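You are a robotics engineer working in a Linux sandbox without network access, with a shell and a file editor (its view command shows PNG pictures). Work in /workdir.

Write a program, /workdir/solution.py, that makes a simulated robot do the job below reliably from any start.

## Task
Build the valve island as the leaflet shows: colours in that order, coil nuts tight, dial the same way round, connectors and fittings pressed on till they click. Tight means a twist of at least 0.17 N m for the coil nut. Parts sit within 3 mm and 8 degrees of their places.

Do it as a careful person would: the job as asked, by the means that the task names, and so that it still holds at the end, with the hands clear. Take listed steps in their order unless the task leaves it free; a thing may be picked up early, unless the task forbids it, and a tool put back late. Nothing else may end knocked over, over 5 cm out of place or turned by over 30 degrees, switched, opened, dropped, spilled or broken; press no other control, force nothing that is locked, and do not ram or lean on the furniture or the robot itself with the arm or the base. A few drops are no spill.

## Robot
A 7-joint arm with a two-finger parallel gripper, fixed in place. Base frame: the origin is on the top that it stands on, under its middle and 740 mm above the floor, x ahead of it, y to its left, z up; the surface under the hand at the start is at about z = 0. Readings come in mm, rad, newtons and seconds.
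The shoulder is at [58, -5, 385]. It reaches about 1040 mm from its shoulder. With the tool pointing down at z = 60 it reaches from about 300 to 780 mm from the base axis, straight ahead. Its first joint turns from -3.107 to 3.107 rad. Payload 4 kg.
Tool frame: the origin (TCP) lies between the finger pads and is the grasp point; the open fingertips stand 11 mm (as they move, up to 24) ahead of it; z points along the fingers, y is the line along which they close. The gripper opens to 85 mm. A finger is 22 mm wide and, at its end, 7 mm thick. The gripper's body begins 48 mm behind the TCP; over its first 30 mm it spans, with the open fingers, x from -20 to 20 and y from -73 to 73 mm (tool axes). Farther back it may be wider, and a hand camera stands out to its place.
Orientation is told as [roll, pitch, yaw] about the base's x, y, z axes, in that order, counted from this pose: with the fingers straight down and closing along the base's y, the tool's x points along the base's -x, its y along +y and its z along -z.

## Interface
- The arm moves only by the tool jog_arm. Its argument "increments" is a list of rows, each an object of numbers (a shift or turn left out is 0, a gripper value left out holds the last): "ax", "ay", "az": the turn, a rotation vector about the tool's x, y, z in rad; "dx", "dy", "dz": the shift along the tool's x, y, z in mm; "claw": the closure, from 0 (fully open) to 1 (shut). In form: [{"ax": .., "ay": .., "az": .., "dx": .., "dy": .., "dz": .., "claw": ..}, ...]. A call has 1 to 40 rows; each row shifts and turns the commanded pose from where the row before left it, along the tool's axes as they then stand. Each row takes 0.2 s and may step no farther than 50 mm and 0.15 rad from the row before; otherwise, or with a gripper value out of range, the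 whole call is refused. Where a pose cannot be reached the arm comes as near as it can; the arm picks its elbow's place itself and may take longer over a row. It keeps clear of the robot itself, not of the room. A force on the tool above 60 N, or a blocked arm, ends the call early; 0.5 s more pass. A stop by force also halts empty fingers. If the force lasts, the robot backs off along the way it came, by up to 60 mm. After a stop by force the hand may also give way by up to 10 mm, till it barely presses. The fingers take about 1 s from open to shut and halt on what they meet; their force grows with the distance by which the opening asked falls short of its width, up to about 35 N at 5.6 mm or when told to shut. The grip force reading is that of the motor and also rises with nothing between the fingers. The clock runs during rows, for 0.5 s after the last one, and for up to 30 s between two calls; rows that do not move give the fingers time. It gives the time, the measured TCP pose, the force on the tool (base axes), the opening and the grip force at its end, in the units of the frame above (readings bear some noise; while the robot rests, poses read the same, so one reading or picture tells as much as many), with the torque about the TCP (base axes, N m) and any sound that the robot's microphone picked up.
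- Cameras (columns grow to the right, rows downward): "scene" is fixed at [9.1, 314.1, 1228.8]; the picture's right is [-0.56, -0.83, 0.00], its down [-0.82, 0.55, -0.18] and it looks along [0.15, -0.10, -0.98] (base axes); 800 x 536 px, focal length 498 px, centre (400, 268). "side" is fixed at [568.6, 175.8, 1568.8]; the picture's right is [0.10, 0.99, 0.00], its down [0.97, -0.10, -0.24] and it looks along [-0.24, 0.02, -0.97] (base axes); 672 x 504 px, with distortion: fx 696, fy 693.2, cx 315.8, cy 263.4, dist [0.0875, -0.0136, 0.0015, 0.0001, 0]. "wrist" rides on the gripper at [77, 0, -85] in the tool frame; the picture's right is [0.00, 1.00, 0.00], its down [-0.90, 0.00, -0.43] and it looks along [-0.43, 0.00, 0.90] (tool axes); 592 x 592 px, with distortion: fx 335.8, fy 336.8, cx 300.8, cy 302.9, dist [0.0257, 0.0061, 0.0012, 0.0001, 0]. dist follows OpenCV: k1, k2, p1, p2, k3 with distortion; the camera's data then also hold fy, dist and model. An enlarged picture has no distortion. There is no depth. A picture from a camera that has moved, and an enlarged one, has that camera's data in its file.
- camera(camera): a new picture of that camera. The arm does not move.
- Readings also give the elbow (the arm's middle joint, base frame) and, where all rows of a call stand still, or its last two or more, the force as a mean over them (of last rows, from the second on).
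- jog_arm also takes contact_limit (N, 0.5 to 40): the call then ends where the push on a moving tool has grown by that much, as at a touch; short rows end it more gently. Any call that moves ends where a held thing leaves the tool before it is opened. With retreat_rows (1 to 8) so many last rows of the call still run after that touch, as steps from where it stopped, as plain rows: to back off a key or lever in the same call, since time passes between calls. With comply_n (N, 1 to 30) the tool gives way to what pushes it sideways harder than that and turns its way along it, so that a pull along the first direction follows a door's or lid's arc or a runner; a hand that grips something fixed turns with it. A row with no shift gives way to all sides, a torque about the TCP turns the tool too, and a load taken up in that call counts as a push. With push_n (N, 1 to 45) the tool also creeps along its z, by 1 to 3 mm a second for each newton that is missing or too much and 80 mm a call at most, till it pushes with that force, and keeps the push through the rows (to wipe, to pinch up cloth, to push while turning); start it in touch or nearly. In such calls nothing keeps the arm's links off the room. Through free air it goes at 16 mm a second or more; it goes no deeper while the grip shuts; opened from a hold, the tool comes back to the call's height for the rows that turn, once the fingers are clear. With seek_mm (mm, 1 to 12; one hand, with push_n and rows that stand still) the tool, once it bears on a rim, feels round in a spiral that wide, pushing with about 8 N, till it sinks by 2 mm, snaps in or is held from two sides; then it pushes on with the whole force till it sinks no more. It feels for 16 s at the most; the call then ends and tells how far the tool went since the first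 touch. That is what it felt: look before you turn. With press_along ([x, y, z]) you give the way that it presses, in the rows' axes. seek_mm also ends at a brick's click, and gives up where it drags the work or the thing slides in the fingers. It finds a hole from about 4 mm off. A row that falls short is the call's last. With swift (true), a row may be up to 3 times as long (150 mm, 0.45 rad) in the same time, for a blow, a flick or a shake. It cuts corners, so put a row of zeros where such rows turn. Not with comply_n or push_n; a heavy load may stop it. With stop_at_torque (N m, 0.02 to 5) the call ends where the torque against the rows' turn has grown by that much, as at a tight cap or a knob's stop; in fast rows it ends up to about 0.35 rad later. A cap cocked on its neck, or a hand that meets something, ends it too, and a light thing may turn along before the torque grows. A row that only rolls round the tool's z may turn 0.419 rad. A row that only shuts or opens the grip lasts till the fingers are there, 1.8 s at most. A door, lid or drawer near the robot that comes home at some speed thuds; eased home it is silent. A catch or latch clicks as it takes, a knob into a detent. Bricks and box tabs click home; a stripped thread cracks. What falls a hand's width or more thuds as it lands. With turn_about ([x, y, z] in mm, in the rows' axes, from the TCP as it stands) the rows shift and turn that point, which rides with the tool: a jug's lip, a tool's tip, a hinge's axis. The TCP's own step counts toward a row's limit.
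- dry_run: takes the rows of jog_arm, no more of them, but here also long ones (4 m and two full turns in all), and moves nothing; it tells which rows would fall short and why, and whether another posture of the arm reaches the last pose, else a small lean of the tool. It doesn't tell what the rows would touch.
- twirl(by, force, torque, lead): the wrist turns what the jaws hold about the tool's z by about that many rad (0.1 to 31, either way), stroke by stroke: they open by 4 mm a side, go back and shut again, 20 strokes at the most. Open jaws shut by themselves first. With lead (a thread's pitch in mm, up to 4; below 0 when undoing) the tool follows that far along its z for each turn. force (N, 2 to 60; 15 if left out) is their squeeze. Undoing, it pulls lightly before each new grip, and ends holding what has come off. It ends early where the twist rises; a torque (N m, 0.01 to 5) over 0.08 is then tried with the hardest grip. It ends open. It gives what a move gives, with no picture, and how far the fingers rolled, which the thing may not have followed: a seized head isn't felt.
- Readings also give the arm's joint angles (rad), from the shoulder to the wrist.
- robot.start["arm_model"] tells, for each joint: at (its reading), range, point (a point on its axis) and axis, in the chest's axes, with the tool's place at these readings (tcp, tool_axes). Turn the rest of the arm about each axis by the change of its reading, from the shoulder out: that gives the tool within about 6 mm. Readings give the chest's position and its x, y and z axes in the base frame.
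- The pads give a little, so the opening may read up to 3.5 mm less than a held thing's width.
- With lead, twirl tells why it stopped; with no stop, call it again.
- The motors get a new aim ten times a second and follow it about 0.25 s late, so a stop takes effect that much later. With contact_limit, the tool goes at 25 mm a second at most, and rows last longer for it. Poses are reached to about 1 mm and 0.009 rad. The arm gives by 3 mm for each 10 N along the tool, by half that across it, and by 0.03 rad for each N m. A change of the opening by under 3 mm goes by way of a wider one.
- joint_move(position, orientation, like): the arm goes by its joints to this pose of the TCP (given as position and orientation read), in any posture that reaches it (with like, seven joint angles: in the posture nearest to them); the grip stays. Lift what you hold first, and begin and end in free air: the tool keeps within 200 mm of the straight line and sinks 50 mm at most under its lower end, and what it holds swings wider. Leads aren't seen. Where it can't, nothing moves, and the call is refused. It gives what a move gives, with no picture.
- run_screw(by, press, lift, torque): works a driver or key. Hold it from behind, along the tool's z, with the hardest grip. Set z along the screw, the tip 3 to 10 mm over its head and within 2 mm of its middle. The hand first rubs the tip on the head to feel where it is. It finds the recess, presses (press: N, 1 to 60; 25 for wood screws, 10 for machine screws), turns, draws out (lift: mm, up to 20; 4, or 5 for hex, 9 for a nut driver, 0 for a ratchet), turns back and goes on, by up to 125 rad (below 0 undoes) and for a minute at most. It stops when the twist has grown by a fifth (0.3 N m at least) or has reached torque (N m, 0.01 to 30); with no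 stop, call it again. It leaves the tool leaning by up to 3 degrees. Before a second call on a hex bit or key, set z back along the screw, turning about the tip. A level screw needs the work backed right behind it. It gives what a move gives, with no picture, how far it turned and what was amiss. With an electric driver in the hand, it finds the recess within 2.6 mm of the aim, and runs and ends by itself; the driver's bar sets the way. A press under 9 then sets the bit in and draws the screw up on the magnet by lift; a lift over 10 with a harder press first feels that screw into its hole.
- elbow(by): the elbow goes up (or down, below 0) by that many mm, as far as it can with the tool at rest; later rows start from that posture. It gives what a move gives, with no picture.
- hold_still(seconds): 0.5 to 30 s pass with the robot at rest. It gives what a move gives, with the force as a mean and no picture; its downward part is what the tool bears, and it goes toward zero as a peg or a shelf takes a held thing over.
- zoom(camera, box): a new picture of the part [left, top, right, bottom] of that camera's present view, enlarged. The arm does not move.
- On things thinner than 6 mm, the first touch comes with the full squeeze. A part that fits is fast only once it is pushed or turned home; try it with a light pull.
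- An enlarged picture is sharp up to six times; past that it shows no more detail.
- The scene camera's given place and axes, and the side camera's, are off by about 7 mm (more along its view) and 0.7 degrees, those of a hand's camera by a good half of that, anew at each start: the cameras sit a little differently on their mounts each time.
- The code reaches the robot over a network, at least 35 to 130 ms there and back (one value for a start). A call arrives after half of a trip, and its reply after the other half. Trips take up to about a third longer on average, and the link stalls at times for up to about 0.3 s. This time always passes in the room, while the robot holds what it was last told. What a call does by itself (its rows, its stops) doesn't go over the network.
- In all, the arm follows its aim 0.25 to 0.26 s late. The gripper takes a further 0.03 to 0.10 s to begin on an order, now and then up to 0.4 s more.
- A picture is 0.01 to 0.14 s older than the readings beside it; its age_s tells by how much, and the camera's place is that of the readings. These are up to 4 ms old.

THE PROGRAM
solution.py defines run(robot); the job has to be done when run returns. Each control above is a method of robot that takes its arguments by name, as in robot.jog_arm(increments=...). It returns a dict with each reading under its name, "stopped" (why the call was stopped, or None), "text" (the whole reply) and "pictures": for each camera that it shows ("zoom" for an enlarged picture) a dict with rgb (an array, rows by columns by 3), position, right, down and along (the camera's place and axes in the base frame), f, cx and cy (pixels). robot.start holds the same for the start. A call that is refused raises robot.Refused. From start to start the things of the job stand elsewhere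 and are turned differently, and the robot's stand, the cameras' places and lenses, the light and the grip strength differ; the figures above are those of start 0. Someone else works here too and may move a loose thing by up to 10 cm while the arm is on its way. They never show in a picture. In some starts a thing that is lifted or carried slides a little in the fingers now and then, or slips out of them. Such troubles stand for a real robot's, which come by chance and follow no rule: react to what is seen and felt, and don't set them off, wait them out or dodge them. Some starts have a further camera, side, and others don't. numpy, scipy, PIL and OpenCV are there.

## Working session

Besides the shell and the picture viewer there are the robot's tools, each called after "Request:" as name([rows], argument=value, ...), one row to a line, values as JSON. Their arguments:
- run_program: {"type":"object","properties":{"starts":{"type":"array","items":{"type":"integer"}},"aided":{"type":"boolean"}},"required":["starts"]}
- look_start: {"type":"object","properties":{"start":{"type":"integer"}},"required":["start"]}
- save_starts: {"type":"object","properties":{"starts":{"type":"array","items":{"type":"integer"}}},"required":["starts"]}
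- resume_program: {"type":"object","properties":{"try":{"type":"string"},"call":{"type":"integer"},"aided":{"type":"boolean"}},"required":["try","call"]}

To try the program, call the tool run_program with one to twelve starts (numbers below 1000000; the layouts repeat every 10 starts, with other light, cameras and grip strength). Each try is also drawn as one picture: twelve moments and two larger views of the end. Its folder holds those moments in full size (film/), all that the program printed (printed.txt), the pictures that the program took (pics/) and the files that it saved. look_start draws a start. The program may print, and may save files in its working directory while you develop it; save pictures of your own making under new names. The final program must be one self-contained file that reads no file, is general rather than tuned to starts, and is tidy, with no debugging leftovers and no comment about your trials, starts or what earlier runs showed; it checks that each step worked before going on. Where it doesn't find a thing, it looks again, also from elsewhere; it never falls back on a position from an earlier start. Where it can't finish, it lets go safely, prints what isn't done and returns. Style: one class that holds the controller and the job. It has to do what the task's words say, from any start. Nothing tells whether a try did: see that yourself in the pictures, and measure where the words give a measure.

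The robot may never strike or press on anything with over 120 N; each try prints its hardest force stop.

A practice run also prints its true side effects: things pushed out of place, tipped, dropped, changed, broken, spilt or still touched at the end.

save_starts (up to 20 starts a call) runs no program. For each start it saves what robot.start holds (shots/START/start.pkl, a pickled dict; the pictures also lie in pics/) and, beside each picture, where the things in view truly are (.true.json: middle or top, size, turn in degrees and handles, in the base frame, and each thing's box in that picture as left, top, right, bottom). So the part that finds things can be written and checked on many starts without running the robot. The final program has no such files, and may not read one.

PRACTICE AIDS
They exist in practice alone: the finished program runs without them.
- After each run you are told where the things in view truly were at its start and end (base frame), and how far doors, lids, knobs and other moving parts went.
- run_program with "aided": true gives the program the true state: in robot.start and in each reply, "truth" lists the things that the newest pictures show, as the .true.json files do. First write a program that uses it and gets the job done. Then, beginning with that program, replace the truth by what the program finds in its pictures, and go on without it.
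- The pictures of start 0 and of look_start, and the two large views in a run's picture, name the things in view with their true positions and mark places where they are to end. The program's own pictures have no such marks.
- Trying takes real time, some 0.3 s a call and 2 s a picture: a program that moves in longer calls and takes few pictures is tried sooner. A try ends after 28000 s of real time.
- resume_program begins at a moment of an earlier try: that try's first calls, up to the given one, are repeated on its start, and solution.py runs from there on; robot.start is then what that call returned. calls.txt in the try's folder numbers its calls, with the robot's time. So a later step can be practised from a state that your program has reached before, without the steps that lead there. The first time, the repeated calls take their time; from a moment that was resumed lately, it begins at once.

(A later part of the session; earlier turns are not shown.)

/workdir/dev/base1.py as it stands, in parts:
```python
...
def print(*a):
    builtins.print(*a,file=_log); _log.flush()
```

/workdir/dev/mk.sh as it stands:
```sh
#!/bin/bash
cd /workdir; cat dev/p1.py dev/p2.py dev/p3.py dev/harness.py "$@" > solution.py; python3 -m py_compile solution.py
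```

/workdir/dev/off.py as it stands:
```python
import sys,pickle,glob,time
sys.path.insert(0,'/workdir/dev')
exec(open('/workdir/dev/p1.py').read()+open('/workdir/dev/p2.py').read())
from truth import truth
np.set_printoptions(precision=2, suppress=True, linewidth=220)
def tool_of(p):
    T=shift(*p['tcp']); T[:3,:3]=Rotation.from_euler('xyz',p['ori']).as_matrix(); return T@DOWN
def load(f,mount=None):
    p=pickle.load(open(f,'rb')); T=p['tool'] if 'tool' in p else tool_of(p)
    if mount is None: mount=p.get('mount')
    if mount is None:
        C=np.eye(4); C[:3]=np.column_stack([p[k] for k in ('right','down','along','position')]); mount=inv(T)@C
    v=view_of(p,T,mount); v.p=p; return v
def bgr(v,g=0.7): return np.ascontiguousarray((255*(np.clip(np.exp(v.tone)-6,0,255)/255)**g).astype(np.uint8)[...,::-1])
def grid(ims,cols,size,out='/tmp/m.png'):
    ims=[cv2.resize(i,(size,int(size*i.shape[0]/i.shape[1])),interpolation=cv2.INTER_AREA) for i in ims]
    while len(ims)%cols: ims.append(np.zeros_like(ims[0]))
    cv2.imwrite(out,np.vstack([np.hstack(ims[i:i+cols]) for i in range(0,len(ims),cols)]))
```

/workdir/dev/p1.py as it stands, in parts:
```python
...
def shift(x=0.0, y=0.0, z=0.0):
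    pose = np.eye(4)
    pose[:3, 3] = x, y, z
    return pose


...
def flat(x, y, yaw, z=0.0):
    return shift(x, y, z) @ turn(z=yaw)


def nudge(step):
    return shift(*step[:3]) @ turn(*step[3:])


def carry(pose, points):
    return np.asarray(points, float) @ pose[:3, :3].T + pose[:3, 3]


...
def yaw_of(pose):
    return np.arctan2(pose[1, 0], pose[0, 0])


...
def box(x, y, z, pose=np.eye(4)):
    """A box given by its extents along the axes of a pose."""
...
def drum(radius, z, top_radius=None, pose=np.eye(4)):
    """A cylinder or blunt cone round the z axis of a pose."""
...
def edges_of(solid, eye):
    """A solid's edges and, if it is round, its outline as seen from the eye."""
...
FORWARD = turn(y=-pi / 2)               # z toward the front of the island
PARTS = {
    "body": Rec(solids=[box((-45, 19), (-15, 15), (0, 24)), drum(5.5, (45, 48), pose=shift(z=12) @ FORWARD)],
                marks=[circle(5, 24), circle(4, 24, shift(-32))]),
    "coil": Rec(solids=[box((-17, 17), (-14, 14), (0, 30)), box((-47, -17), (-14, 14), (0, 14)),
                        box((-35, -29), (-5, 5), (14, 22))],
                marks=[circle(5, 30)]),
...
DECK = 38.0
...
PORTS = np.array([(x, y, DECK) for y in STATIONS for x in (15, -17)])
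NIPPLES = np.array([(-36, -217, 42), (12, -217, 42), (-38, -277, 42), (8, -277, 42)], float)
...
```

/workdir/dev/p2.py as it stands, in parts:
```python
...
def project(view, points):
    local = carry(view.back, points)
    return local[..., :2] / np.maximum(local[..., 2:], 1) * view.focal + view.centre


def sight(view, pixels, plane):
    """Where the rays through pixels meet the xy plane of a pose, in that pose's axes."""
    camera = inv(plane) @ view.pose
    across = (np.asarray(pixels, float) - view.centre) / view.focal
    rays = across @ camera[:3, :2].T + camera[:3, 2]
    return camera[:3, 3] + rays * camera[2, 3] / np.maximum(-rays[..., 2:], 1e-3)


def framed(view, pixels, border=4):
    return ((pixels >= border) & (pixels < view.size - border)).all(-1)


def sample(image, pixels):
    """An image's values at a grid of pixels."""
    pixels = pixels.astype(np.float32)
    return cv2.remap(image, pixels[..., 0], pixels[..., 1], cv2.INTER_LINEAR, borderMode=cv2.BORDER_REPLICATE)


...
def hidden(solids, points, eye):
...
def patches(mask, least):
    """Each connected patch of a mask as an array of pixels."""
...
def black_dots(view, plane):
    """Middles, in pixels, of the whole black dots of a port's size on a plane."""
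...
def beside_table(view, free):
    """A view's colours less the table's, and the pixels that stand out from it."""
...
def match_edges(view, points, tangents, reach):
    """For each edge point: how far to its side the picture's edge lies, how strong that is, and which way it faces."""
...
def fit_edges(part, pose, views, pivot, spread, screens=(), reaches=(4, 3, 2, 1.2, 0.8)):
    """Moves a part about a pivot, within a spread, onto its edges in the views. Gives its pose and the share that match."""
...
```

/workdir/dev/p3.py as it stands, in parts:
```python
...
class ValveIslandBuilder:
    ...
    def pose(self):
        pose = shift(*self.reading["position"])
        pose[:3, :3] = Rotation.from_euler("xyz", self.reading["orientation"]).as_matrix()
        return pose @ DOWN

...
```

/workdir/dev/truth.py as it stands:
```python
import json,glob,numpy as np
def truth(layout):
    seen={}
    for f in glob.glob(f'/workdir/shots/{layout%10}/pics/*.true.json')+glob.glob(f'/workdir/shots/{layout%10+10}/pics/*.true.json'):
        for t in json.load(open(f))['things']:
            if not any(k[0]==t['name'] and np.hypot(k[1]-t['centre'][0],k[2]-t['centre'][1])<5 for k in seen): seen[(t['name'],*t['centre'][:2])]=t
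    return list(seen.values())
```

```bash
cd /workdir; grep -v hold_still runs/013_start0/log.txt | sed 's/F \[.*gap/gap/' | cut -c1-200
```

```text
   1 joint_move 0  t 1.4 [512.2, 67.5, 380.4] [0.0, -0.002, 0.0] gap 85.1 0.0 q [-0.48, 0.59, -1.08, 1.45, 0.52, 1.41, 2.53] dq 0.02  
   2 joint_move 0  t 5.8 [430.5, 108.9, 361.4] [-0.084, -0.101, -1.304] gap 85.1 0.0 q [-0.04, 0.35, -0.55, 1.65, 0.27, 1.31, 1.26] dq 0.01  
   3 joint_move 0  t 10.2 [365.3, 129.0, 380.4] [0.002, 0.0, -2.738] gap 85.1 0.0 q [0.33, 0.09, -0.08, 1.85, 0.01, 1.2, -0.0] dq 0.08  
   4 joint_move 0  t 11.3 [354.8, 124.5, 339.8] [0.002, -0.002, -2.738] gap 85.1 0.1 q [0.32, 0.11, -0.08, 1.97, 0.01, 1.06, -0.0] dq 0.08  
[[  1.     0.01   0.   305.87]
 [ -0.01   1.     0.   310.44]
 [  0.     0.     1.     0.  ]
 [  0.     0.     0.     1.  ]]
   7 joint_move 0  t 15.9 [237.2, 206.0, 179.8] [-0.002, 0.143, -2.751] gap 85.1 0.0 q [1.05, 0.32, 0.14, 2.5, 0.13, 0.2, -0.65] dq 0.01  
stc0 1.8
   10 joint_move 0  t 20.9 [272.3, 303.2, 170.3] [0.729, 0.342, -2.972] gap 85.1 0.1 q [1.49, 0.9, 0.2, 1.66, 0.39, 1.22, -1.54] dq 0.01  
   11 joint_move 0  t 21.8 [272.0, 302.9, 140.6] [0.732, 0.342, -2.973] gap 85.1 0.1 q [1.49, 0.96, 0.2, 1.66, 0.39, 1.17, -1.56] dq 0.00  
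stc1 2.9
   14 joint_move 0  t 25.0 [272.1, 303.1, 320.4] [0.726, 0.342, -2.974] gap 85.1 0.0 q [1.5, 0.64, 0.22, 1.57, 0.41, 1.53, -1.4] dq 0.01  
   15 joint_move 0  t 29.0 [268.1, 168.6, 266.6] [0.152, -0.557, -2.653] gap 85.1 0.0 q [0.64, 0.54, -0.11, 1.82, 0.07, 1.36, -0.25] dq 0.02  
   16 joint_move 0  t 33.1 [250.5, 134.3, 285.3] [-0.66, -0.052, -2.175] gap 85.1 0.1 q [-0.25, 0.44, -0.46, 2.06, -0.27, 1.2, 0.89] dq 0.01  
   17 joint_move 0  t 37.1 [286.0, 104.3, 320.3] [-0.34, 0.752, -1.991] gap 85.1 0.0 q [-1.12, 0.33, -0.8, 2.31, -0.61, 1.02, 2.04] dq 0.01  
   18 joint_move 0  t 40.3 [286.0, 104.5, 116.4] [-0.341, 0.756, -1.996] gap 85.1 0.0 q [-1.0, 1.14, -0.72, 2.42, -0.2, 0.19, 1.96] dq 0.02  
stc2 8.9
   21 joint_move 0  t 42.8 [286.2, 103.8, 170.3] [-0.338, 0.754, -1.995] gap 85.1 0.1 q [-1.05, 0.96, -0.83, 2.44, -0.24, 0.33, 1.89] dq 0.02  
   22 joint_move 0  t 46.2 [287.0, 132.6, 139.9] [-0.424, 0.199, -2.386] gap 85.1 0.1 q [-0.45, 0.72, -0.62, 2.41, -0.22, 0.25, 0.95] dq 0.01  
   23 joint_move 0  t 49.8 [310.6, 206.2, 167.2] [-0.241, 0.105, -2.845] gap 85.1 0.0 q [0.16, 0.48, -0.41, 2.39, -0.18, 0.16, -0.04] dq 0.01  
stc3 4.9
   26 joint_move 0  t 59.1 [280.2, 256.4, 166.3] [-0.28, 0.155, 0.456] gap 85.1 0.0 q [1.06, 0.63, 0.08, 1.94, 0.16, 0.85, 2.51] dq 0.07  
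stc4 3.8
   29 joint_move 0  t 67.8 [360.4, 495.4, 170.1] [-0.005, 0.447, -1.965] gap 85.1 0.0 q [0.88, 0.7, -0.14, 1.84, -0.02, 0.17, 0.23] dq 0.03  
   30 joint_move 0  t 69.1 [360.2, 494.8, 92.4] [-0.005, 0.447, -1.965] gap 85.1 0.0 q [0.88, 0.87, -0.13, 1.86, -0.01, -0.02, 0.24] dq 0.02  
body0 4.4
   33 joint_move 0  t 73.2 [372.9, 546.1, 49.6] [0.065, 0.089, -2.157] gap 85.1 0.0 q [1.09, 1.1, 0.02, 1.23, 0.08, 0.73, -0.16] dq 0.02  
   34 joint_move 0  t 76.1 [356.4, 558.7, 89.6] [0.433, -0.037, -2.459] gap 85.1 0.0 q [1.28, 1.33, 0.13, 0.61, 0.22, 1.47, -0.59] dq 0.02  
body1 3.0
   37 joint_move 0  t 78.6 [355.5, 558.5, 169.8] [0.431, -0.035, -2.458] gap 85.1 0.2 q [1.28, 1.22, 0.13, 0.59, 0.22, 1.58, -0.55] dq 0.01  
   38 joint_move 0  t 82.8 [364.3, 572.9, 78.1] [-0.124, 0.293, -2.728] gap 85.1 0.0 q [1.17, 1.0, 0.07, 1.44, 0.1, 0.4, -0.79] dq 0.01  
   39 joint_move 0  t 87.0 [343.1, 468.4, 170.6] [-0.771, 0.415, 2.963] gap 85.1 0.0 q [1.05, 0.77, 0.0, 2.31, -0.04, -0.79, -1.01] dq 0.01  
   40 joint_move 0  t 88.5 [343.5, 468.8, 71.6] [-0.771, 0.415, 2.963] gap 85.1 0.1 q [1.06, 1.08, 0.02, 2.24, -0.03, -1.03, -1.04] dq 0.01  
body2 6.5
   43 joint_move 0  t 92.2 [344.0, 468.9, 259.7] [-0.775, 0.417, 2.962] gap 85.1 0.1 q [1.04, 0.5, -0.0, 2.28, -0.07, -0.49, -0.97] dq 0.04  
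   44 joint_move 0  t 95.4 [397.7, 505.7, 206.5] [-0.407, 0.126, 3.063] gap 85.1 0.1 q [0.86, 0.68, -0.09, 1.68, -0.16, 0.38, -0.84] dq 0.00  
   45 joint_move 0  t 98.6 [406.0, 502.0, 259.6] [-0.293, -0.311, -3.065] gap 85.1 0.1 q [0.66, 0.87, -0.22, 1.09, -0.27, 1.23, -0.67] dq 0.00  
   46 joint_move 0  t 100.2 [406.2, 501.8, 89.3] [-0.299, -0.311, -3.062] gap 85.1 0.0 q [0.65, 1.11, -0.22, 1.19, -0.28, 0.92, -0.54] dq 0.00  
body3 5.7
   49 joint_move 0  t 110.3 [333.7, 549.9, 85.3] [-0.529, -0.152, 0.595] gap 85.1 0.0 q [1.42, 1.28, 0.23, 0.83, 0.27, 1.31, 2.27] dq 0.02  
body4 5.5
   52 joint_move 0  t 112.6 [332.8, 550.0, 130.4] [-0.527, -0.152, 0.595] gap 85.1 0.2 q [1.42, 1.2, 0.22, 0.84, 0.28, 1.37, 2.29] dq 0.01  
   53 joint_move 0  t 116.7 [273.3, 510.6, 79.8] [0.147, -0.131, -0.644] gap 85.1 0.1 q [1.34, 0.93, 0.12, 1.59, 0.15, 0.54, 1.11] dq 0.02  
   54 joint_move 0  t 120.8 [205.9, 411.2, 130.5] [0.002, 0.445, -1.962] gap 85.1 0.0 q [1.27, 0.65, 0.03, 2.34, -0.05, -0.29, -0.02] dq 0.03  
   55 joint_move 0  t 121.9 [205.6, 411.7, 92.9] [0.004, 0.445, -1.96] gap 85.1 0.0 q [1.26, 0.77, 0.02, 2.34, -0.05, -0.41, -0.02] dq 0.03  
coil0 5.2
   58 joint_move 0  t 124.3 [206.1, 411.5, 130.6] [0.002, 0.445, -1.96] gap 85.1 0.0 q [1.27, 0.65, 0.03, 2.34, -0.06, -0.29, -0.01] dq 0.00  
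   59 joint_move 0  t 127.9 [203.1, 481.5, 64.6] [0.152, -0.021, -2.295] gap 85.1 0.0 q [1.4, 0.96, 0.08, 1.56, 0.08, 0.72, -0.57] dq 0.01  
   60 joint_move 0  t 131.5 [199.2, 494.5, 130.0] [0.716, 0.053, -2.756] gap 85.1 0.1 q [1.54, 1.27, 0.16, 0.79, 0.21, 1.71, -1.12] dq 0.02  
   61 joint_move 0  t 132.5 [199.4, 494.9, 76.6] [0.725, 0.058, -2.756] gap 85.1 0.0 q [1.55, 1.37, 0.16, 0.75, 0.21, 1.66, -1.15] dq 0.03  
coil1 4.5
   64 joint_move 0  t 134.9 [199.7, 494.7, 170.2] [0.721, 0.058, -2.756] gap 85.1 0.0 q [1.55, 1.21, 0.17, 0.78, 0.22, 1.77, -1.1] dq 0.00  
   65 joint_move 0  t 138.8 [204.6, 481.7, 93.4] [0.049, 0.124, 3.058] gap 85.1 0.1 q [1.44, 0.88, 0.13, 1.63, 0.05, 0.67, -1.47] dq 0.03  
   66 joint_move 0  t 142.7 [204.7, 394.6, 170.0] [-0.536, -0.155, 2.471] gap 85.1 0.1 q [1.25, 0.55, -0.0, 2.47, -0.13, -0.43, -1.84] dq 0.06  
   67 joint_move 0  t 144.5 [204.9, 394.5, 84.7] [-0.537, -0.155, 2.472] gap 85.1 0.0 q [1.24, 0.87, -0.01, 2.48, -0.09, -0.76, -1.88] dq 0.05  
coil2 5.2
   70 joint_move 0  t 146.9 [204.2, 394.3, 130.1] [-0.536, -0.155, 2.471] gap 85.1 0.0 q [1.22, 0.7, -0.05, 2.48, -0.14, -0.6, -1.82] dq 0.05  
   71 joint_move 0  t 151.3 [251.3, 417.8, 130.0] [-0.295, -0.307, -3.065] gap 85.1 0.1 q [0.6, 0.81, -0.39, 1.87, -0.3, 0.51, -0.58] dq 0.01  
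   72 joint_move 0  t 152.3 [251.4, 417.9, 89.0] [-0.295, -0.307, -3.065] gap 85.1 0.1 q [0.6, 0.91, -0.39, 1.87, -0.3, 0.42, -0.55] dq 0.01  
coil3 3.5
   75 joint_move 0  t 154.6 [252.6, 417.3, 130.3] [-0.295, -0.305, -3.066] gap 85.1 0.0 q [0.6, 0.81, -0.38, 1.87, -0.3, 0.51, -0.58] dq 0.00  
   76 joint_move 0  t 159.5 [196.0, 425.2, 79.7] [-0.271, -0.136, -1.026] gap 85.1 0.2 q [1.16, 0.97, -0.09, 1.52, 0.0, 0.95, 0.87] dq 0.01  
   77 joint_move 0  t 164.4 [172.8, 473.5, 130.0] [-0.715, 0.058, 0.887] gap 85.1 0.0 q [1.71, 1.11, 0.18, 1.18, 0.34, 1.39, 2.31] dq 0.05  
   78 joint_move 0  t 165.4 [172.4, 473.4, 78.0] [-0.717, 0.058, 0.886] gap 85.1 0.1 q [1.7, 1.21, 0.16, 1.16, 0.34, 1.33, 2.26] dq 0.07  
coil4 6.1
   81 joint_move 0  t 176.3 [330.1, 330.0, 179.6] [0.004, 0.002, -3.137] gap 85.1 0.0 q [0.9, 0.58, 0.02, 1.89, -0.01, 0.67, -0.87] dq 0.02  
settle 0 0 [-0.52  0.02 -0.85] [ 2.01 -5.    3.6 ]
settle 0 1 [0.78 0.12 0.35] [2.99 7.01 3.58]
settle 0 2 [-0.42  0.22 -0.05] [ 1.99 -5.01 -5.59]
settle 0 3 [0.18 0.32 0.35] [-3.    1.99  3.6 ]
settle 1 0 [-0.5  -0.42 -0.72] [-3.01  2.99  3.6 ]
settle 1 1 [-0.4  -0.32  0.48] [ 1.99 -5.01 -5.59]
settle 1 2 [ 0.6   0.38 -0.62] [-3.01  3.99  3.6 ]
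settle 1 3 [ 0.2  -0.02  0.48] [ 1.99 -5.   -4.59]
settle 2 0 [-0.74 -0.12  0.86] [-3.   2.   2.6]
settle 2 1 [ 0.36 -0.72 -1.54] [9.   0.02 3.59]
settle 2 2 [0.16 0.38 0.76] [-3.    1.01 -5.59]
settle 2 3 [ 0.16  0.48 -0.54] [-4.    1.99  3.6 ]
settle 3 0 [-0.41 -1.2   0.92] [ 1.99 -5.01 -5.59]
settle 3 1 [ 0.49  0.7  -0.08] [-3.    1.99  3.6 ]
settle 3 2 [-0.11 -0.   -0.18] [5.   2.01 3.59]
settle 3 3 [-0.21  0.2   0.32] [-3.01 -3.99 -4.6 ]
settle 4 0 [ 0.46 -0.6  -0.42] [4.   2.01 3.59]
settle 4 1 [ 0.06 -0.1  -0.22] [-2.01 -1.99 -5.59]
settle 4 2 [-0.04  0.4   0.18] [-0.   -2.   -1.59]
settle 4 3 [-1.54  0.8   0.28] [ 0.01 -2.    6.59]
settle 5 0 [ 0.55 -0.92  0.55] [-4.99  7.01 -3.58]
settle 5 1 [-0.05  0.28 -0.55] [ 7.01  3.99 -3.61]
settle 5 2 [ 0.05  0.28 -0.65] [0.   0.   6.59]
settle 5 3 [0.05 0.38 0.45] [-2.   -2.   -3.59]
real seconds 103 cpu 4
```

```bash
cd /workdir
cat > dev/cal0.py <<'E'
exec(open('/workdir/dev/off.py').read())
fs=sorted(glob.glob('runs/010_start0/st*.pkl')+glob.glob('runs/010_start0/nip*.pkl')+glob.glob('runs/013_start0/stc*.pkl'))
vs=[load(f) for f in fs]; M0=vs[0].p['mount']; I0=flat(302,310,0)
obs=[]
for k,v in enumerate(vs):
    d=black_dots(v,shift(z=DECK))
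    for u in d:
        P=sight(v,u,shift(z=DECK)); e=norm(carry(I0,PORTS)[:,:2]-P[:2],axis=1)
        if e.min()<12: obs.append((k,e.argmin(),u))
print(len(obs),np.bincount([o[0] for o in obs]))
def res(x):
    M=M0@nudge(x[:6]); I=flat(*x[6:9],x[9]); r=[]
    for k,j,u in obs:
        v=vs[k]; P=np.array([(15,15-x[10])[j%2],-(j//2)*x[11],DECK]); q=carry(inv(v.tool@M)@I,P)
        r+=list(((u-v.centre)/v.focal*q[2]-q[:2]))
    return np.array(r)
s=least_squares(res,np.r_[np.zeros(6),302,310,0,0,32,54],loss='soft_l1',f_scale=0.2,x_scale='jac'); x=s.x
print(x[:3],x[3:6]*1000,x[6:8],x[8]*1000,x[9:],s.fun.std())
for k in range(len(vs)):
    m=[o[0]==k for o in obs]
    if any(m): print(fs[k][-8:],s.fun.reshape(-1,2)[m].mean(0),s.fun.reshape(-1,2)[m].std(0))
pickle.dump((M0@nudge(x[:6]),flat(*x[6:9],x[9])),open('dev/cal0.pkl','wb'))
print(M0@nudge(x[:6]))
E
python3 dev/cal0.py
```

```text
89 [0 0 4 0 0 3 6 8 4 5 4 5 4 8 5 2 7 6 7 6 5]
[-1.32 -0.36  2.25] [-6.2   2.05 -4.05] [302.02 310.17] 0.4191654143438802 [ 0.29 32.04 54.07] 0.13273323876439835
nip2.pkl [-0.09  0.09] [0.03 0.02]
nip5.pkl [-0.15 -0.11] [0.06 0.02]
sta0.pkl [-0.13 -0.07] [0.02 0.04]
sta1.pkl [-0.02  0.01] [0.05 0.04]
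sta2.pkl [-0.13 -0.15] [0.04 0.03]
sta3.pkl [-0.02  0.02] [0.01 0.04]
sta4.pkl [-0.25 -0.07] [0.07 0.06]
stb0.pkl [ 0.15 -0.03] [0.02 0.03]
stb1.pkl [ 0.04 -0.1 ] [0.02 0.02]
stb2.pkl [-0.13 -0.13] [0.03 0.02]
stb3.pkl [ 0.15 -0.16] [0.06 0.02]
stb4.pkl [-0.02 -0.06] [0.01 0.  ]
stc0.pkl [0.11 0.07] [0.06 0.02]
stc1.pkl [-0.11  0.21] [0.05 0.02]
stc2.pkl [0.25 0.13] [0.05 0.02]
stc3.pkl [0.07 0.03] [0.04 0.02]
stc4.pkl [0.19 0.22] [0.07 0.05]
[[  0.01  -0.9   -0.44  74.86]
 [  1.     0.     0.    -0.91]
 [ -0.    -0.44   0.9  -82.61]
 [  0.     0.     0.     1.  ]]
```

```bash
cd /workdir; cat > dev/pfit.py <<'E'
exec(open('/workdir/dev/off.py').read())
MOUNT,ISL=pickle.load(open('/workdir/dev/cal0.pkl','rb'))
_c=circle
def circle(radius,z,pose=np.eye(4),count=None): return _c(radius,z,pose,count or 48)
def segment(a,b,spacing=0):
    a,b=np.array(a,float),np.array(b,float); st=(np.arange(16)[:,None]+1)/17
    return a+st*(b-a),np.tile((b-a)/norm(b-a),(16,1))
def alledges(part,pose,v):
    eye=carry(inv(pose),v.eye); P,T=map(np.vstack,zip(*([e for s in part.solids for e in edges_of(s,eye)]+part.marks)))
    return carry(pose,P),T@pose[:3,:3].T,~hidden(part.solids,P,eye)
def pfit(build,x0,views,reaches=(3,3,2,2,1.2,1.2,.8,.8),sig=2.0,screens=()):
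    names=list(x0); x=np.array([x0[k] for k in names],float); mk=lambda x:build(Rec(**dict(zip(names,x))))
    for reach in reaches:
        J=[];R=[];W=[]; ms=[mk(x)]+[mk(x+0.01*np.eye(len(x))[i]) for i in range(len(x))]
        for v in views:
            P,T,ok=alledges(*ms[0],v); ok&=framed(v,project(v,P))&~hidden(screens,P,v.eye)
            if ok.sum()<5: continue
            miss,w,side=match_edges(v,P[ok],T[ok],reach)
            try: J.append(np.array([((alledges(*m,v)[0][ok]-P[ok])*side).sum(1)/0.01 for m in ms[1:]]).T)
            except IndexError: continue
            R.append(miss);W.append(w)
        J,R,W=map(np.concatenate,(J,R,W)); st=np.zeros(len(x))
        for _ in range(8):
            t=W/(1+((R-J@st)/(0.25*reach))**2); st=np.linalg.solve(J.T*t@J+np.eye(len(x))/sig,J.T@(t*R))
        x+=st
    print({k:round(float(a),2) for k,a in zip(names,x)},'share',np.mean(W*np.exp(-((R-J@st)/.5)**2)).round(2))
    return mk(x)
def draw(v,part,pose,crop=None):
    im=cv2.resize(bgr(v,0.55),None,fx=2,fy=2); P,T,ok=alledges(part,pose,v); U=project(v,P[ok])*2+0.5
    for u in U: cv2.circle(im,tuple(int(round(a)) for a in u),2,(0,255,0),-1)
    if crop:
        c=np.clip(U.mean(0),crop,1184-crop).astype(int); im=im[c[1]-crop:c[1]+crop,c[0]-crop:c[0]+crop]
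    return im
def L(pat): return [load(f,MOUNT) for f in sorted(glob.glob('/workdir/runs/01[03]_start0/'+pat+'.pkl'))]
def poly(pts): return [segment(a,b) for a,b in zip(pts,pts[1:]+pts[:1])]
def where(vs):
    A=0;b=0
    for v in vs:
        col,d=beside_table(v,np.ones((592,592),bool)); p=min(patches(d,3000),key=lambda p:norm(p.mean(0)-296)).mean(0)
        r=sight(v,p,np.eye(4))-v.eye; r/=norm(r); Q=np.eye(3)-np.outer(r,r); A=A+Q; b=b+Q@v.eye
    return np.linalg.solve(A,b)
E
cat > /tmp/t.py <<'E'
exec(open('/workdir/dev/pfit.py').read())
ims=[]
vs=L('st[abc]?')
def bs(p):
    S=[]
    for k in range(4):
        S+=[drum(p.r,(38.3,p.h-p.c),pose=shift(p.x,p.y-54*k)),drum(p.r,(p.h-p.c,p.h),p.rt,pose=shift(p.x,p.y-54*k)),drum(p.pr,(38.3,p.ph-1.5),pose=shift(p.px,p.y-54*k)),drum(p.pr,(p.ph-1.5,p.ph),p.prt,pose=shift(p.px,p.y-54*k))]
    return Rec(solids=S,marks=[]),ISL
m=pfit(bs,dict(x=0,y=0,r=4,h=106,c=1.5,rt=3.2,px=-32,pr=2.5,ph=64,prt=1.5),vs)
ims+=[draw(v,*m) for v in vs[:4]]
vs=L('nip?')
for (x,y,_),r in zip(NIPPLES,(3.5,3.5,4.5,2.5)):
    def bn(p):
        h=lambda z:[(p.x+p.R*np.cos(a),p.y+p.R*np.sin(a),z) for a in np.arange(6)*pi/3]
        return Rec(solids=[drum(p.r,(p.z,p.h-1),pose=shift(p.x,p.y)),drum(p.r,(p.h-1,p.h),p.rt,pose=shift(p.x,p.y))],marks=poly(h(p.z))),ISL
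    m=pfit(bn,dict(x=x,y=y,R=10.5,z=42,r=r,h=52,rt=r-1),vs)
    ims+=[draw(v,*m,crop=150) for v in (vs[1],vs[5])]
vs=L('nip?')+L('st[abc]?')
pfit(lambda p:(Rec(solids=[box((p.a,p.b),(p.c,p.d),(p.f,p.z)),box((p.A,p.B),(p.C,p.D),(0,p.f))],marks=[]),ISL),dict(a=-57,b=31,c=-306,d=32,z=38.3,A=-58,B=40,C=-330,D=56,f=8),vs,reaches=(8,8,6,6,4,3,2,1,1))
grid(ims,4,450)
E
python3 /tmp/t.py
```

```text
{'x': -0.02, 'y': -0.1, 'r': 3.87, 'h': 98.93, 'c': -1.86, 'rt': 3.01, 'px': -32.08, 'pr': 2.9, 'ph': 67.93, 'prt': 2.88} share 0.66
{'x': -38.21, 'y': -218.08, 'R': 10.46, 'z': 41.7, 'r': 3.84, 'h': 51.61, 'rt': 2.92} share 0.79
{'x': 9.89, 'y': -218.02, 'R': 10.48, 'z': 41.58, 'r': 3.9, 'h': 51.52, 'rt': 2.81} share 0.76
{'x': -40.22, 'y': -278.03, 'R': 10.48, 'z': 41.7, 'r': 5.36, 'h': 51.57, 'rt': 4.54} share 0.8
{'x': 5.85, 'y': -278.05, 'R': 10.45, 'z': 41.6, 'r': 2.91, 'h': 51.61, 'rt': 1.81} share 0.79
{'a': -58.87, 'b': 30.99, 'c': -310.08, 'd': 30.02, 'z': 37.26, 'A': -52.77, 'B': 37.69, 'C': -316.66, 'D': 59.74, 'f': 7.12} share 0.75
```

View /tmp/m.png

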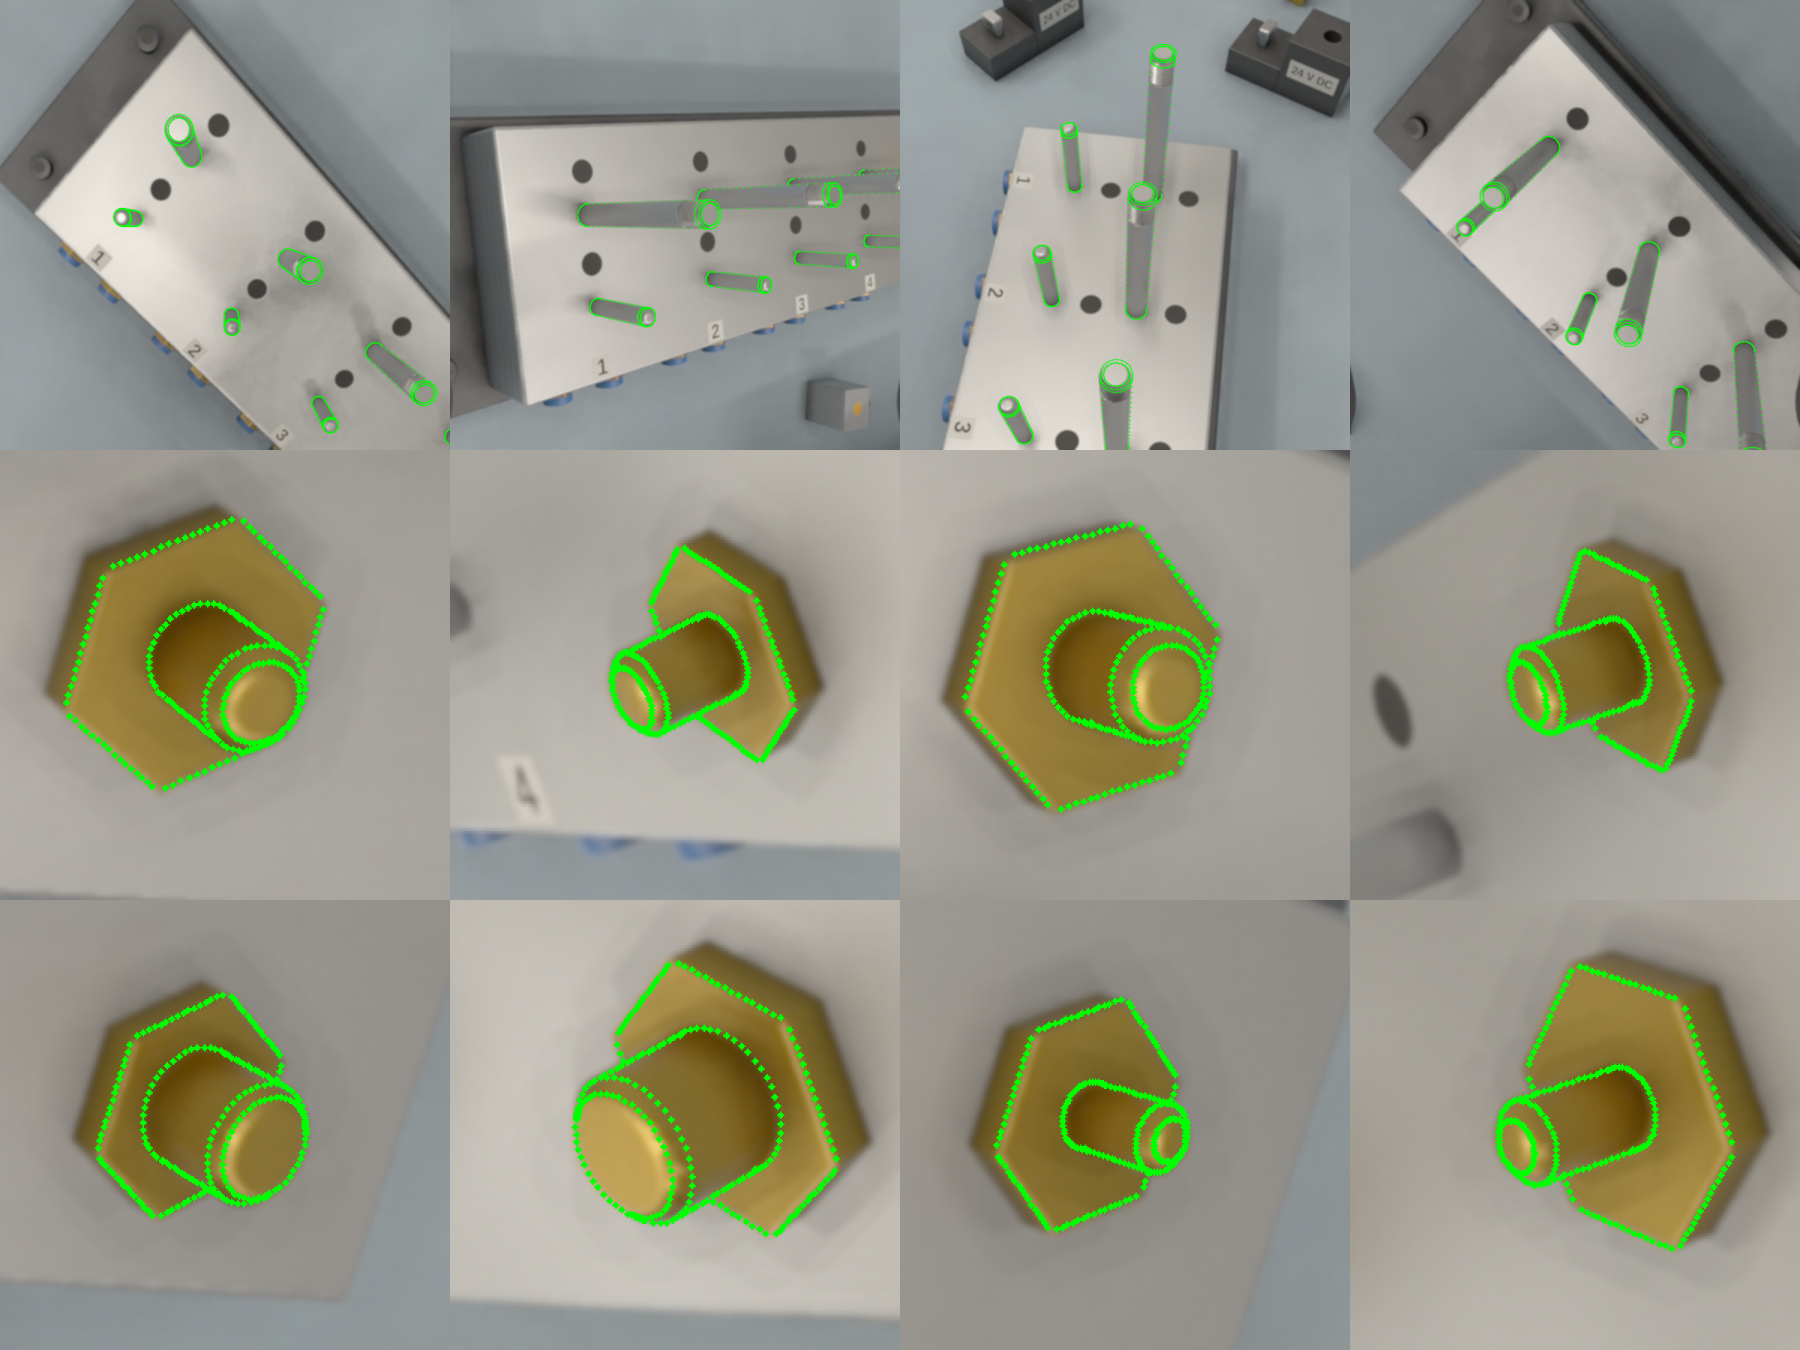

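```bash
cd /workdir; cat > /tmp/t.py <<'E'
exec(open('/workdir/dev/pfit.py').read())
ims=[]; R=(4,4,3,3,2,2,1.2,1.2,.8,.8,.6)
def go(name,build,x0,n=4,**k):
    vs=L(name+'?'); print(name,end=' '); m=pfit(build,x0,vs,reaches=R,**k); ims.extend(draw(v,*m) for v in vs[-n:]); return m
vs=L('body?'); c=where(vs)
best=max((fit_edges(PARTS['body'],flat(*c[:2],a)@shift(13),vs,shift(*c),(5,5,0,0,0,.3)) for a in np.arange(24)*pi/12),key=lambda r:r[1])[0]
go('body',lambda p:(Rec(solids=[box((p.a,p.b),(-p.w,p.w),(0,p.h)),drum(p.br,(-p.a,p.bl),pose=shift(z=p.bz)@FORWARD)],marks=[circle(p.r,p.h),circle(p.r2,p.h,shift(p.d))]),flat(p.x,p.y,p.t/30)),dict(x=best[0,3],y=best[1,3],t=yaw_of(best)*30,a=-45,b=19,w=15,h=24,br=5,bl=48,bz=12,r=5,r2=4,d=-32))
vs=L('coil?'); c=where(vs)
best=max((fit_edges(PARTS['coil'],flat(*c[:2],a)@shift(15),vs,shift(*c),(5,5,0,0,0,.3)) for a in np.arange(24)*pi/12),key=lambda r:r[1])[0]
go('coil',lambda p:(Rec(solids=[box((p.a,p.b),(-p.w,p.w),(0,p.h)),box((p.a2,p.a),(-p.w2,p.w2),(0,p.h2)),box((p.bx-p.bt,p.bx+p.bt),(-p.bw,p.bw),(p.h2,p.bh))],marks=[circle(p.r,p.h)]),flat(p.x,p.y,p.t/30)),dict(x=best[0,3],y=best[1,3],t=yaw_of(best)*30,a=-17,b=17,w=14,h=30,a2=-47,w2=13,h2=14,bx=-32,bt=2.5,bw=5,bh=24,r=5))
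vs=L('connector?'); c=where(vs)
best=max((fit_edges(PARTS['connector'],flat(*c[:2],a),vs,shift(*c),(5,5,0,0,0,.3)) for a in np.arange(24)*pi/12),key=lambda r:r[1])[0]
go('connector',lambda p:(Rec(solids=[box((-p.a,p.a),(-p.w,p.w),(0,p.h)),drum(p.r,(p.a,p.m),pose=shift(z=p.z)@FORWARD),drum(p.r,(p.m,p.l),p.r2,pose=shift(z=p.z)@FORWARD)],marks=[circle(p.d,p.h,shift(p.dx))]),flat(p.x,p.y,p.t/30)),dict(x=best[0,3],y=best[1,3],t=yaw_of(best)*30,a=11,w=11,h=26,r=6.5,m=16,l=19,r2=4.5,z=16,d=3.5,dx=0))
c=where(L('nut?'))
go('nut',lambda p:(Rec(solids=[drum(p.r,(0,p.h))],marks=[circle(p.d,p.h)]),flat(p.x,p.y,0)),dict(x=c[0],y=c[1],r=11.5,h=14,d=4))
c=where(L('silencer?'))
go('silencer',lambda p:(Rec(solids=[drum(p.r,(0,p.h)),drum(p.r1,(p.h,p.h2),p.r2),drum(p.r2,(p.h2,p.h3),p.r3)],marks=[]),flat(p.x,p.y,0)),dict(x=c[0],y=c[1],r=9.5,h=11,r1=9,h2=32,r2=7,h3=34,r3=5))
c=where(L('cap?'))
go('cap',lambda p:(Rec(solids=[drum(p.r,(0,p.h)),drum(p.r2,(p.h,p.h2))],marks=[]),flat(p.x,p.y,0)),dict(x=c[0],y=c[1],r=10,h=22,r2=11,h2=26),n=3)
c=where(L('gauge[123]'))
go('gauge',lambda p:(Rec(solids=[drum(p.r,(0,p.h)),drum(p.r2,(p.h,p.h2))],marks=[circle(p.r3,p.h2)]),flat(p.x,p.y,0)),dict(x=c[0],y=c[1],r=11,h=14,r2=19,h2=31,r3=17.5))
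grid(ims,7,270)
E
python3 /tmp/t.py
```

```text
body {'x': 379.56, 'y': 536.91, 't': 32.52, 'a': -46.94, 'b': 18.68, 'w': 14.81, 'h': 23.98, 'br': 4.48, 'bl': 49.14, 'bz': 12.28, 'r': 4.53, 'r2': 3.53, 'd': -32.08} share 0.87
coil {'x': 227.78, 'y': 451.44, 't': 26.21, 'a': -16.99, 'b': 16.91, 'w': 13.73, 'h': 29.84, 'a2': -47.06, 'w2': 13.62, 'h2': 13.6, 'bx': -33.21, 'bt': 2.61, 'bw': 4.97, 'bh': 22.51, 'r': 4.39} share 0.82
connector {'x': 152.75, 'y': -174.53, 't': 87.84, 'a': 10.91, 'w': 10.84, 'h': 26.06, 'r': 4.52, 'm': 18.43, 'l': 18.99, 'r2': 3.94, 'z': 17.25, 'd': 3.35, 'dx': 0.21} share 0.79
nut {'x': 322.42, 'y': -289.59, 'r': 11.43, 'h': 13.93, 'd': 4.3} share 0.8
silencer {'x': 503.87, 'y': -304.45, 'r': 9.41, 'h': 12.25, 'r1': 9.13, 'h2': 32.31, 'r2': 7.58, 'h3': 32.32, 'r3': 7.59} share 0.86
cap {'x': 358.0, 'y': -133.84, 'r': 11.31, 'h': 23.45, 'r2': 11.31, 'h2': 23.45} share 0.82
gauge {'x': 185.1, 'y': -90.3, 'r': 10.6, 'h': 13.95, 'r2': 18.91, 'h2': 29.3, 'r3': 17.12} share 0.78
```

View /tmp/m.png

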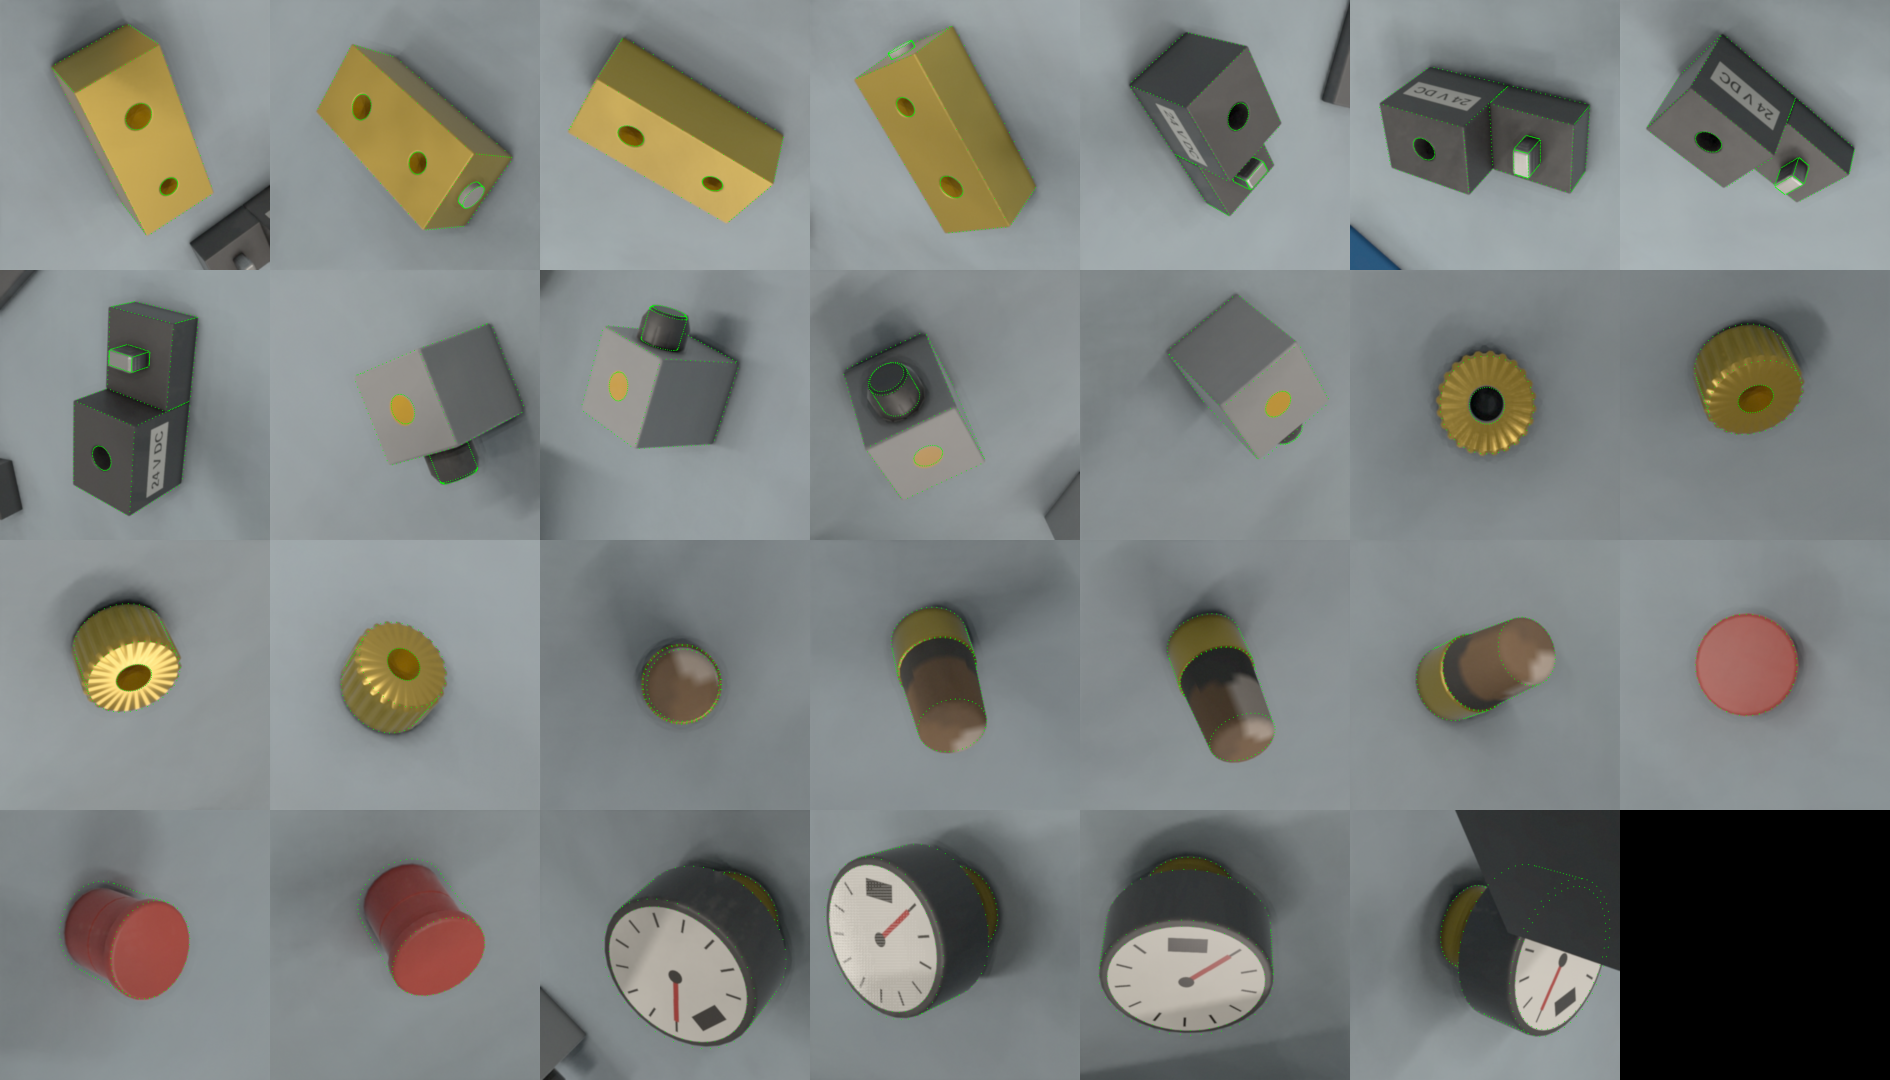

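```bash
cd /workdir; cat > /tmp/t.py <<'E'
exec(open('/workdir/dev/pfit.py').read())
ims=[]; R=(1.5,1.2,1.2,.8,.8,.6)
def go(name,build,x0,n=4,**k):
    vs=L(name); print(name,end=' '); m=pfit(build,x0,vs,reaches=R,**k); ims.extend(draw(v,*m) for v in vs[-n:]); return m
go('connector?',lambda p:(Rec(solids=[box((-10.9,10.9),(-10.9,10.9),(0,26)),drum(p.r,(10.9,15),pose=shift(z=p.z)@FORWARD),drum(p.r,(15,p.l),p.r2,pose=shift(z=p.z)@FORWARD)],marks=[circle(3.4,26)]),flat(p.x,p.y,p.t/30)),dict(x=152.75,y=-174.53,t=87.84,r=5.8,l=19,r2=4,z=17),n=3)
go('cap?',lambda p:(Rec(solids=[drum(p.r,(0,20)),drum(p.r2,(20,p.h2))],marks=[]),flat(p.x,p.y,0)),dict(x=358,y=-133.84,r=10,r2=11.3,h2=23.6),n=2)
m=go('gauge[123]',lambda p:(Rec(solids=[drum(p.r,(0,p.h)),drum(p.r2,(p.h,p.h2))],marks=[circle(p.r3,p.h2)]),flat(p.x,p.y,0)),dict(x=185.1,y=-90.3,r=10.6,h=13,r2=19,h2=29.5,r3=17.1),n=1)
for v in L('gauge[13]'):
    g=np.stack(np.meshgrid(np.linspace(20,-20,801),np.linspace(20,-20,801),indexing='ij'),-1); P=np.dstack([g,np.full((801,801),29.5)])
    im=sample(bgr(v),project(v,carry(m[1],P))); ims.append(im)
    d=im.astype(int); red=(d[...,2]-d[...,1]>50); r=norm(g,axis=-1); dark=(d.max(-1)<110)&(r<15.5)&(r>4)&~red
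    dark=cv2.morphologyEx(dark.astype(np.uint8),cv2.MORPH_OPEN,np.ones((25,25),np.uint8))>0
    a=g[dark].mean(0); print('label',a,norm(a),np.degrees(np.arctan2(a[1],a[0])),cv2.minAreaRect(g[dark].astype(np.float32)))
    a=g[red].mean(0); print('needle',a,norm(a),np.degrees(np.arctan2(a[1],a[0])),cv2.minAreaRect(g[red].astype(np.float32)))
grid(ims,4,450)
E
python3 /tmp/t.py
```

```text
connector? {'x': 152.73, 'y': -174.5, 't': 87.85, 'r': 5.87, 'l': 19.0, 'r2': 4.13, 'z': 17.04} share 0.76
cap? {'x': 357.84, 'y': -133.84, 'r': 9.86, 'r2': 11.26, 'h2': 23.56} share 0.87
gauge[123] {'x': 185.09, 'y': -90.29, 'r': 10.58, 'h': 13.9, 'r2': 18.89, 'h2': 29.3, 'r3': 17.11} share 0.86
label [10.91 -3.69] 11.519129684691727 -18.6749533932585 ((10.909612655639648, -3.7001852989196777), (8.068397521972656, 4.110200881958008), 70.4633560180664)
needle [ 3.05 -6.19] 6.90606704991537 -63.76387918767925 ((3.0609066486358643, -6.22628927230835), (1.2122372388839722, 10.859626770019531), 24.934293746948242)
label [11.11 -3.87] 11.761536390352388 -19.22166485303938 ((11.10717487335205, -3.910625457763672), (7.931811332702637, 3.838702440261841), 70.60218048095703)
needle [ 3.21 -6.36] 7.1258501914399766 -63.23060249168046 ((3.2439305782318115, -6.439451217651367), (1.1281297206878662, 10.632885932922363), 24.943904876708984)
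```

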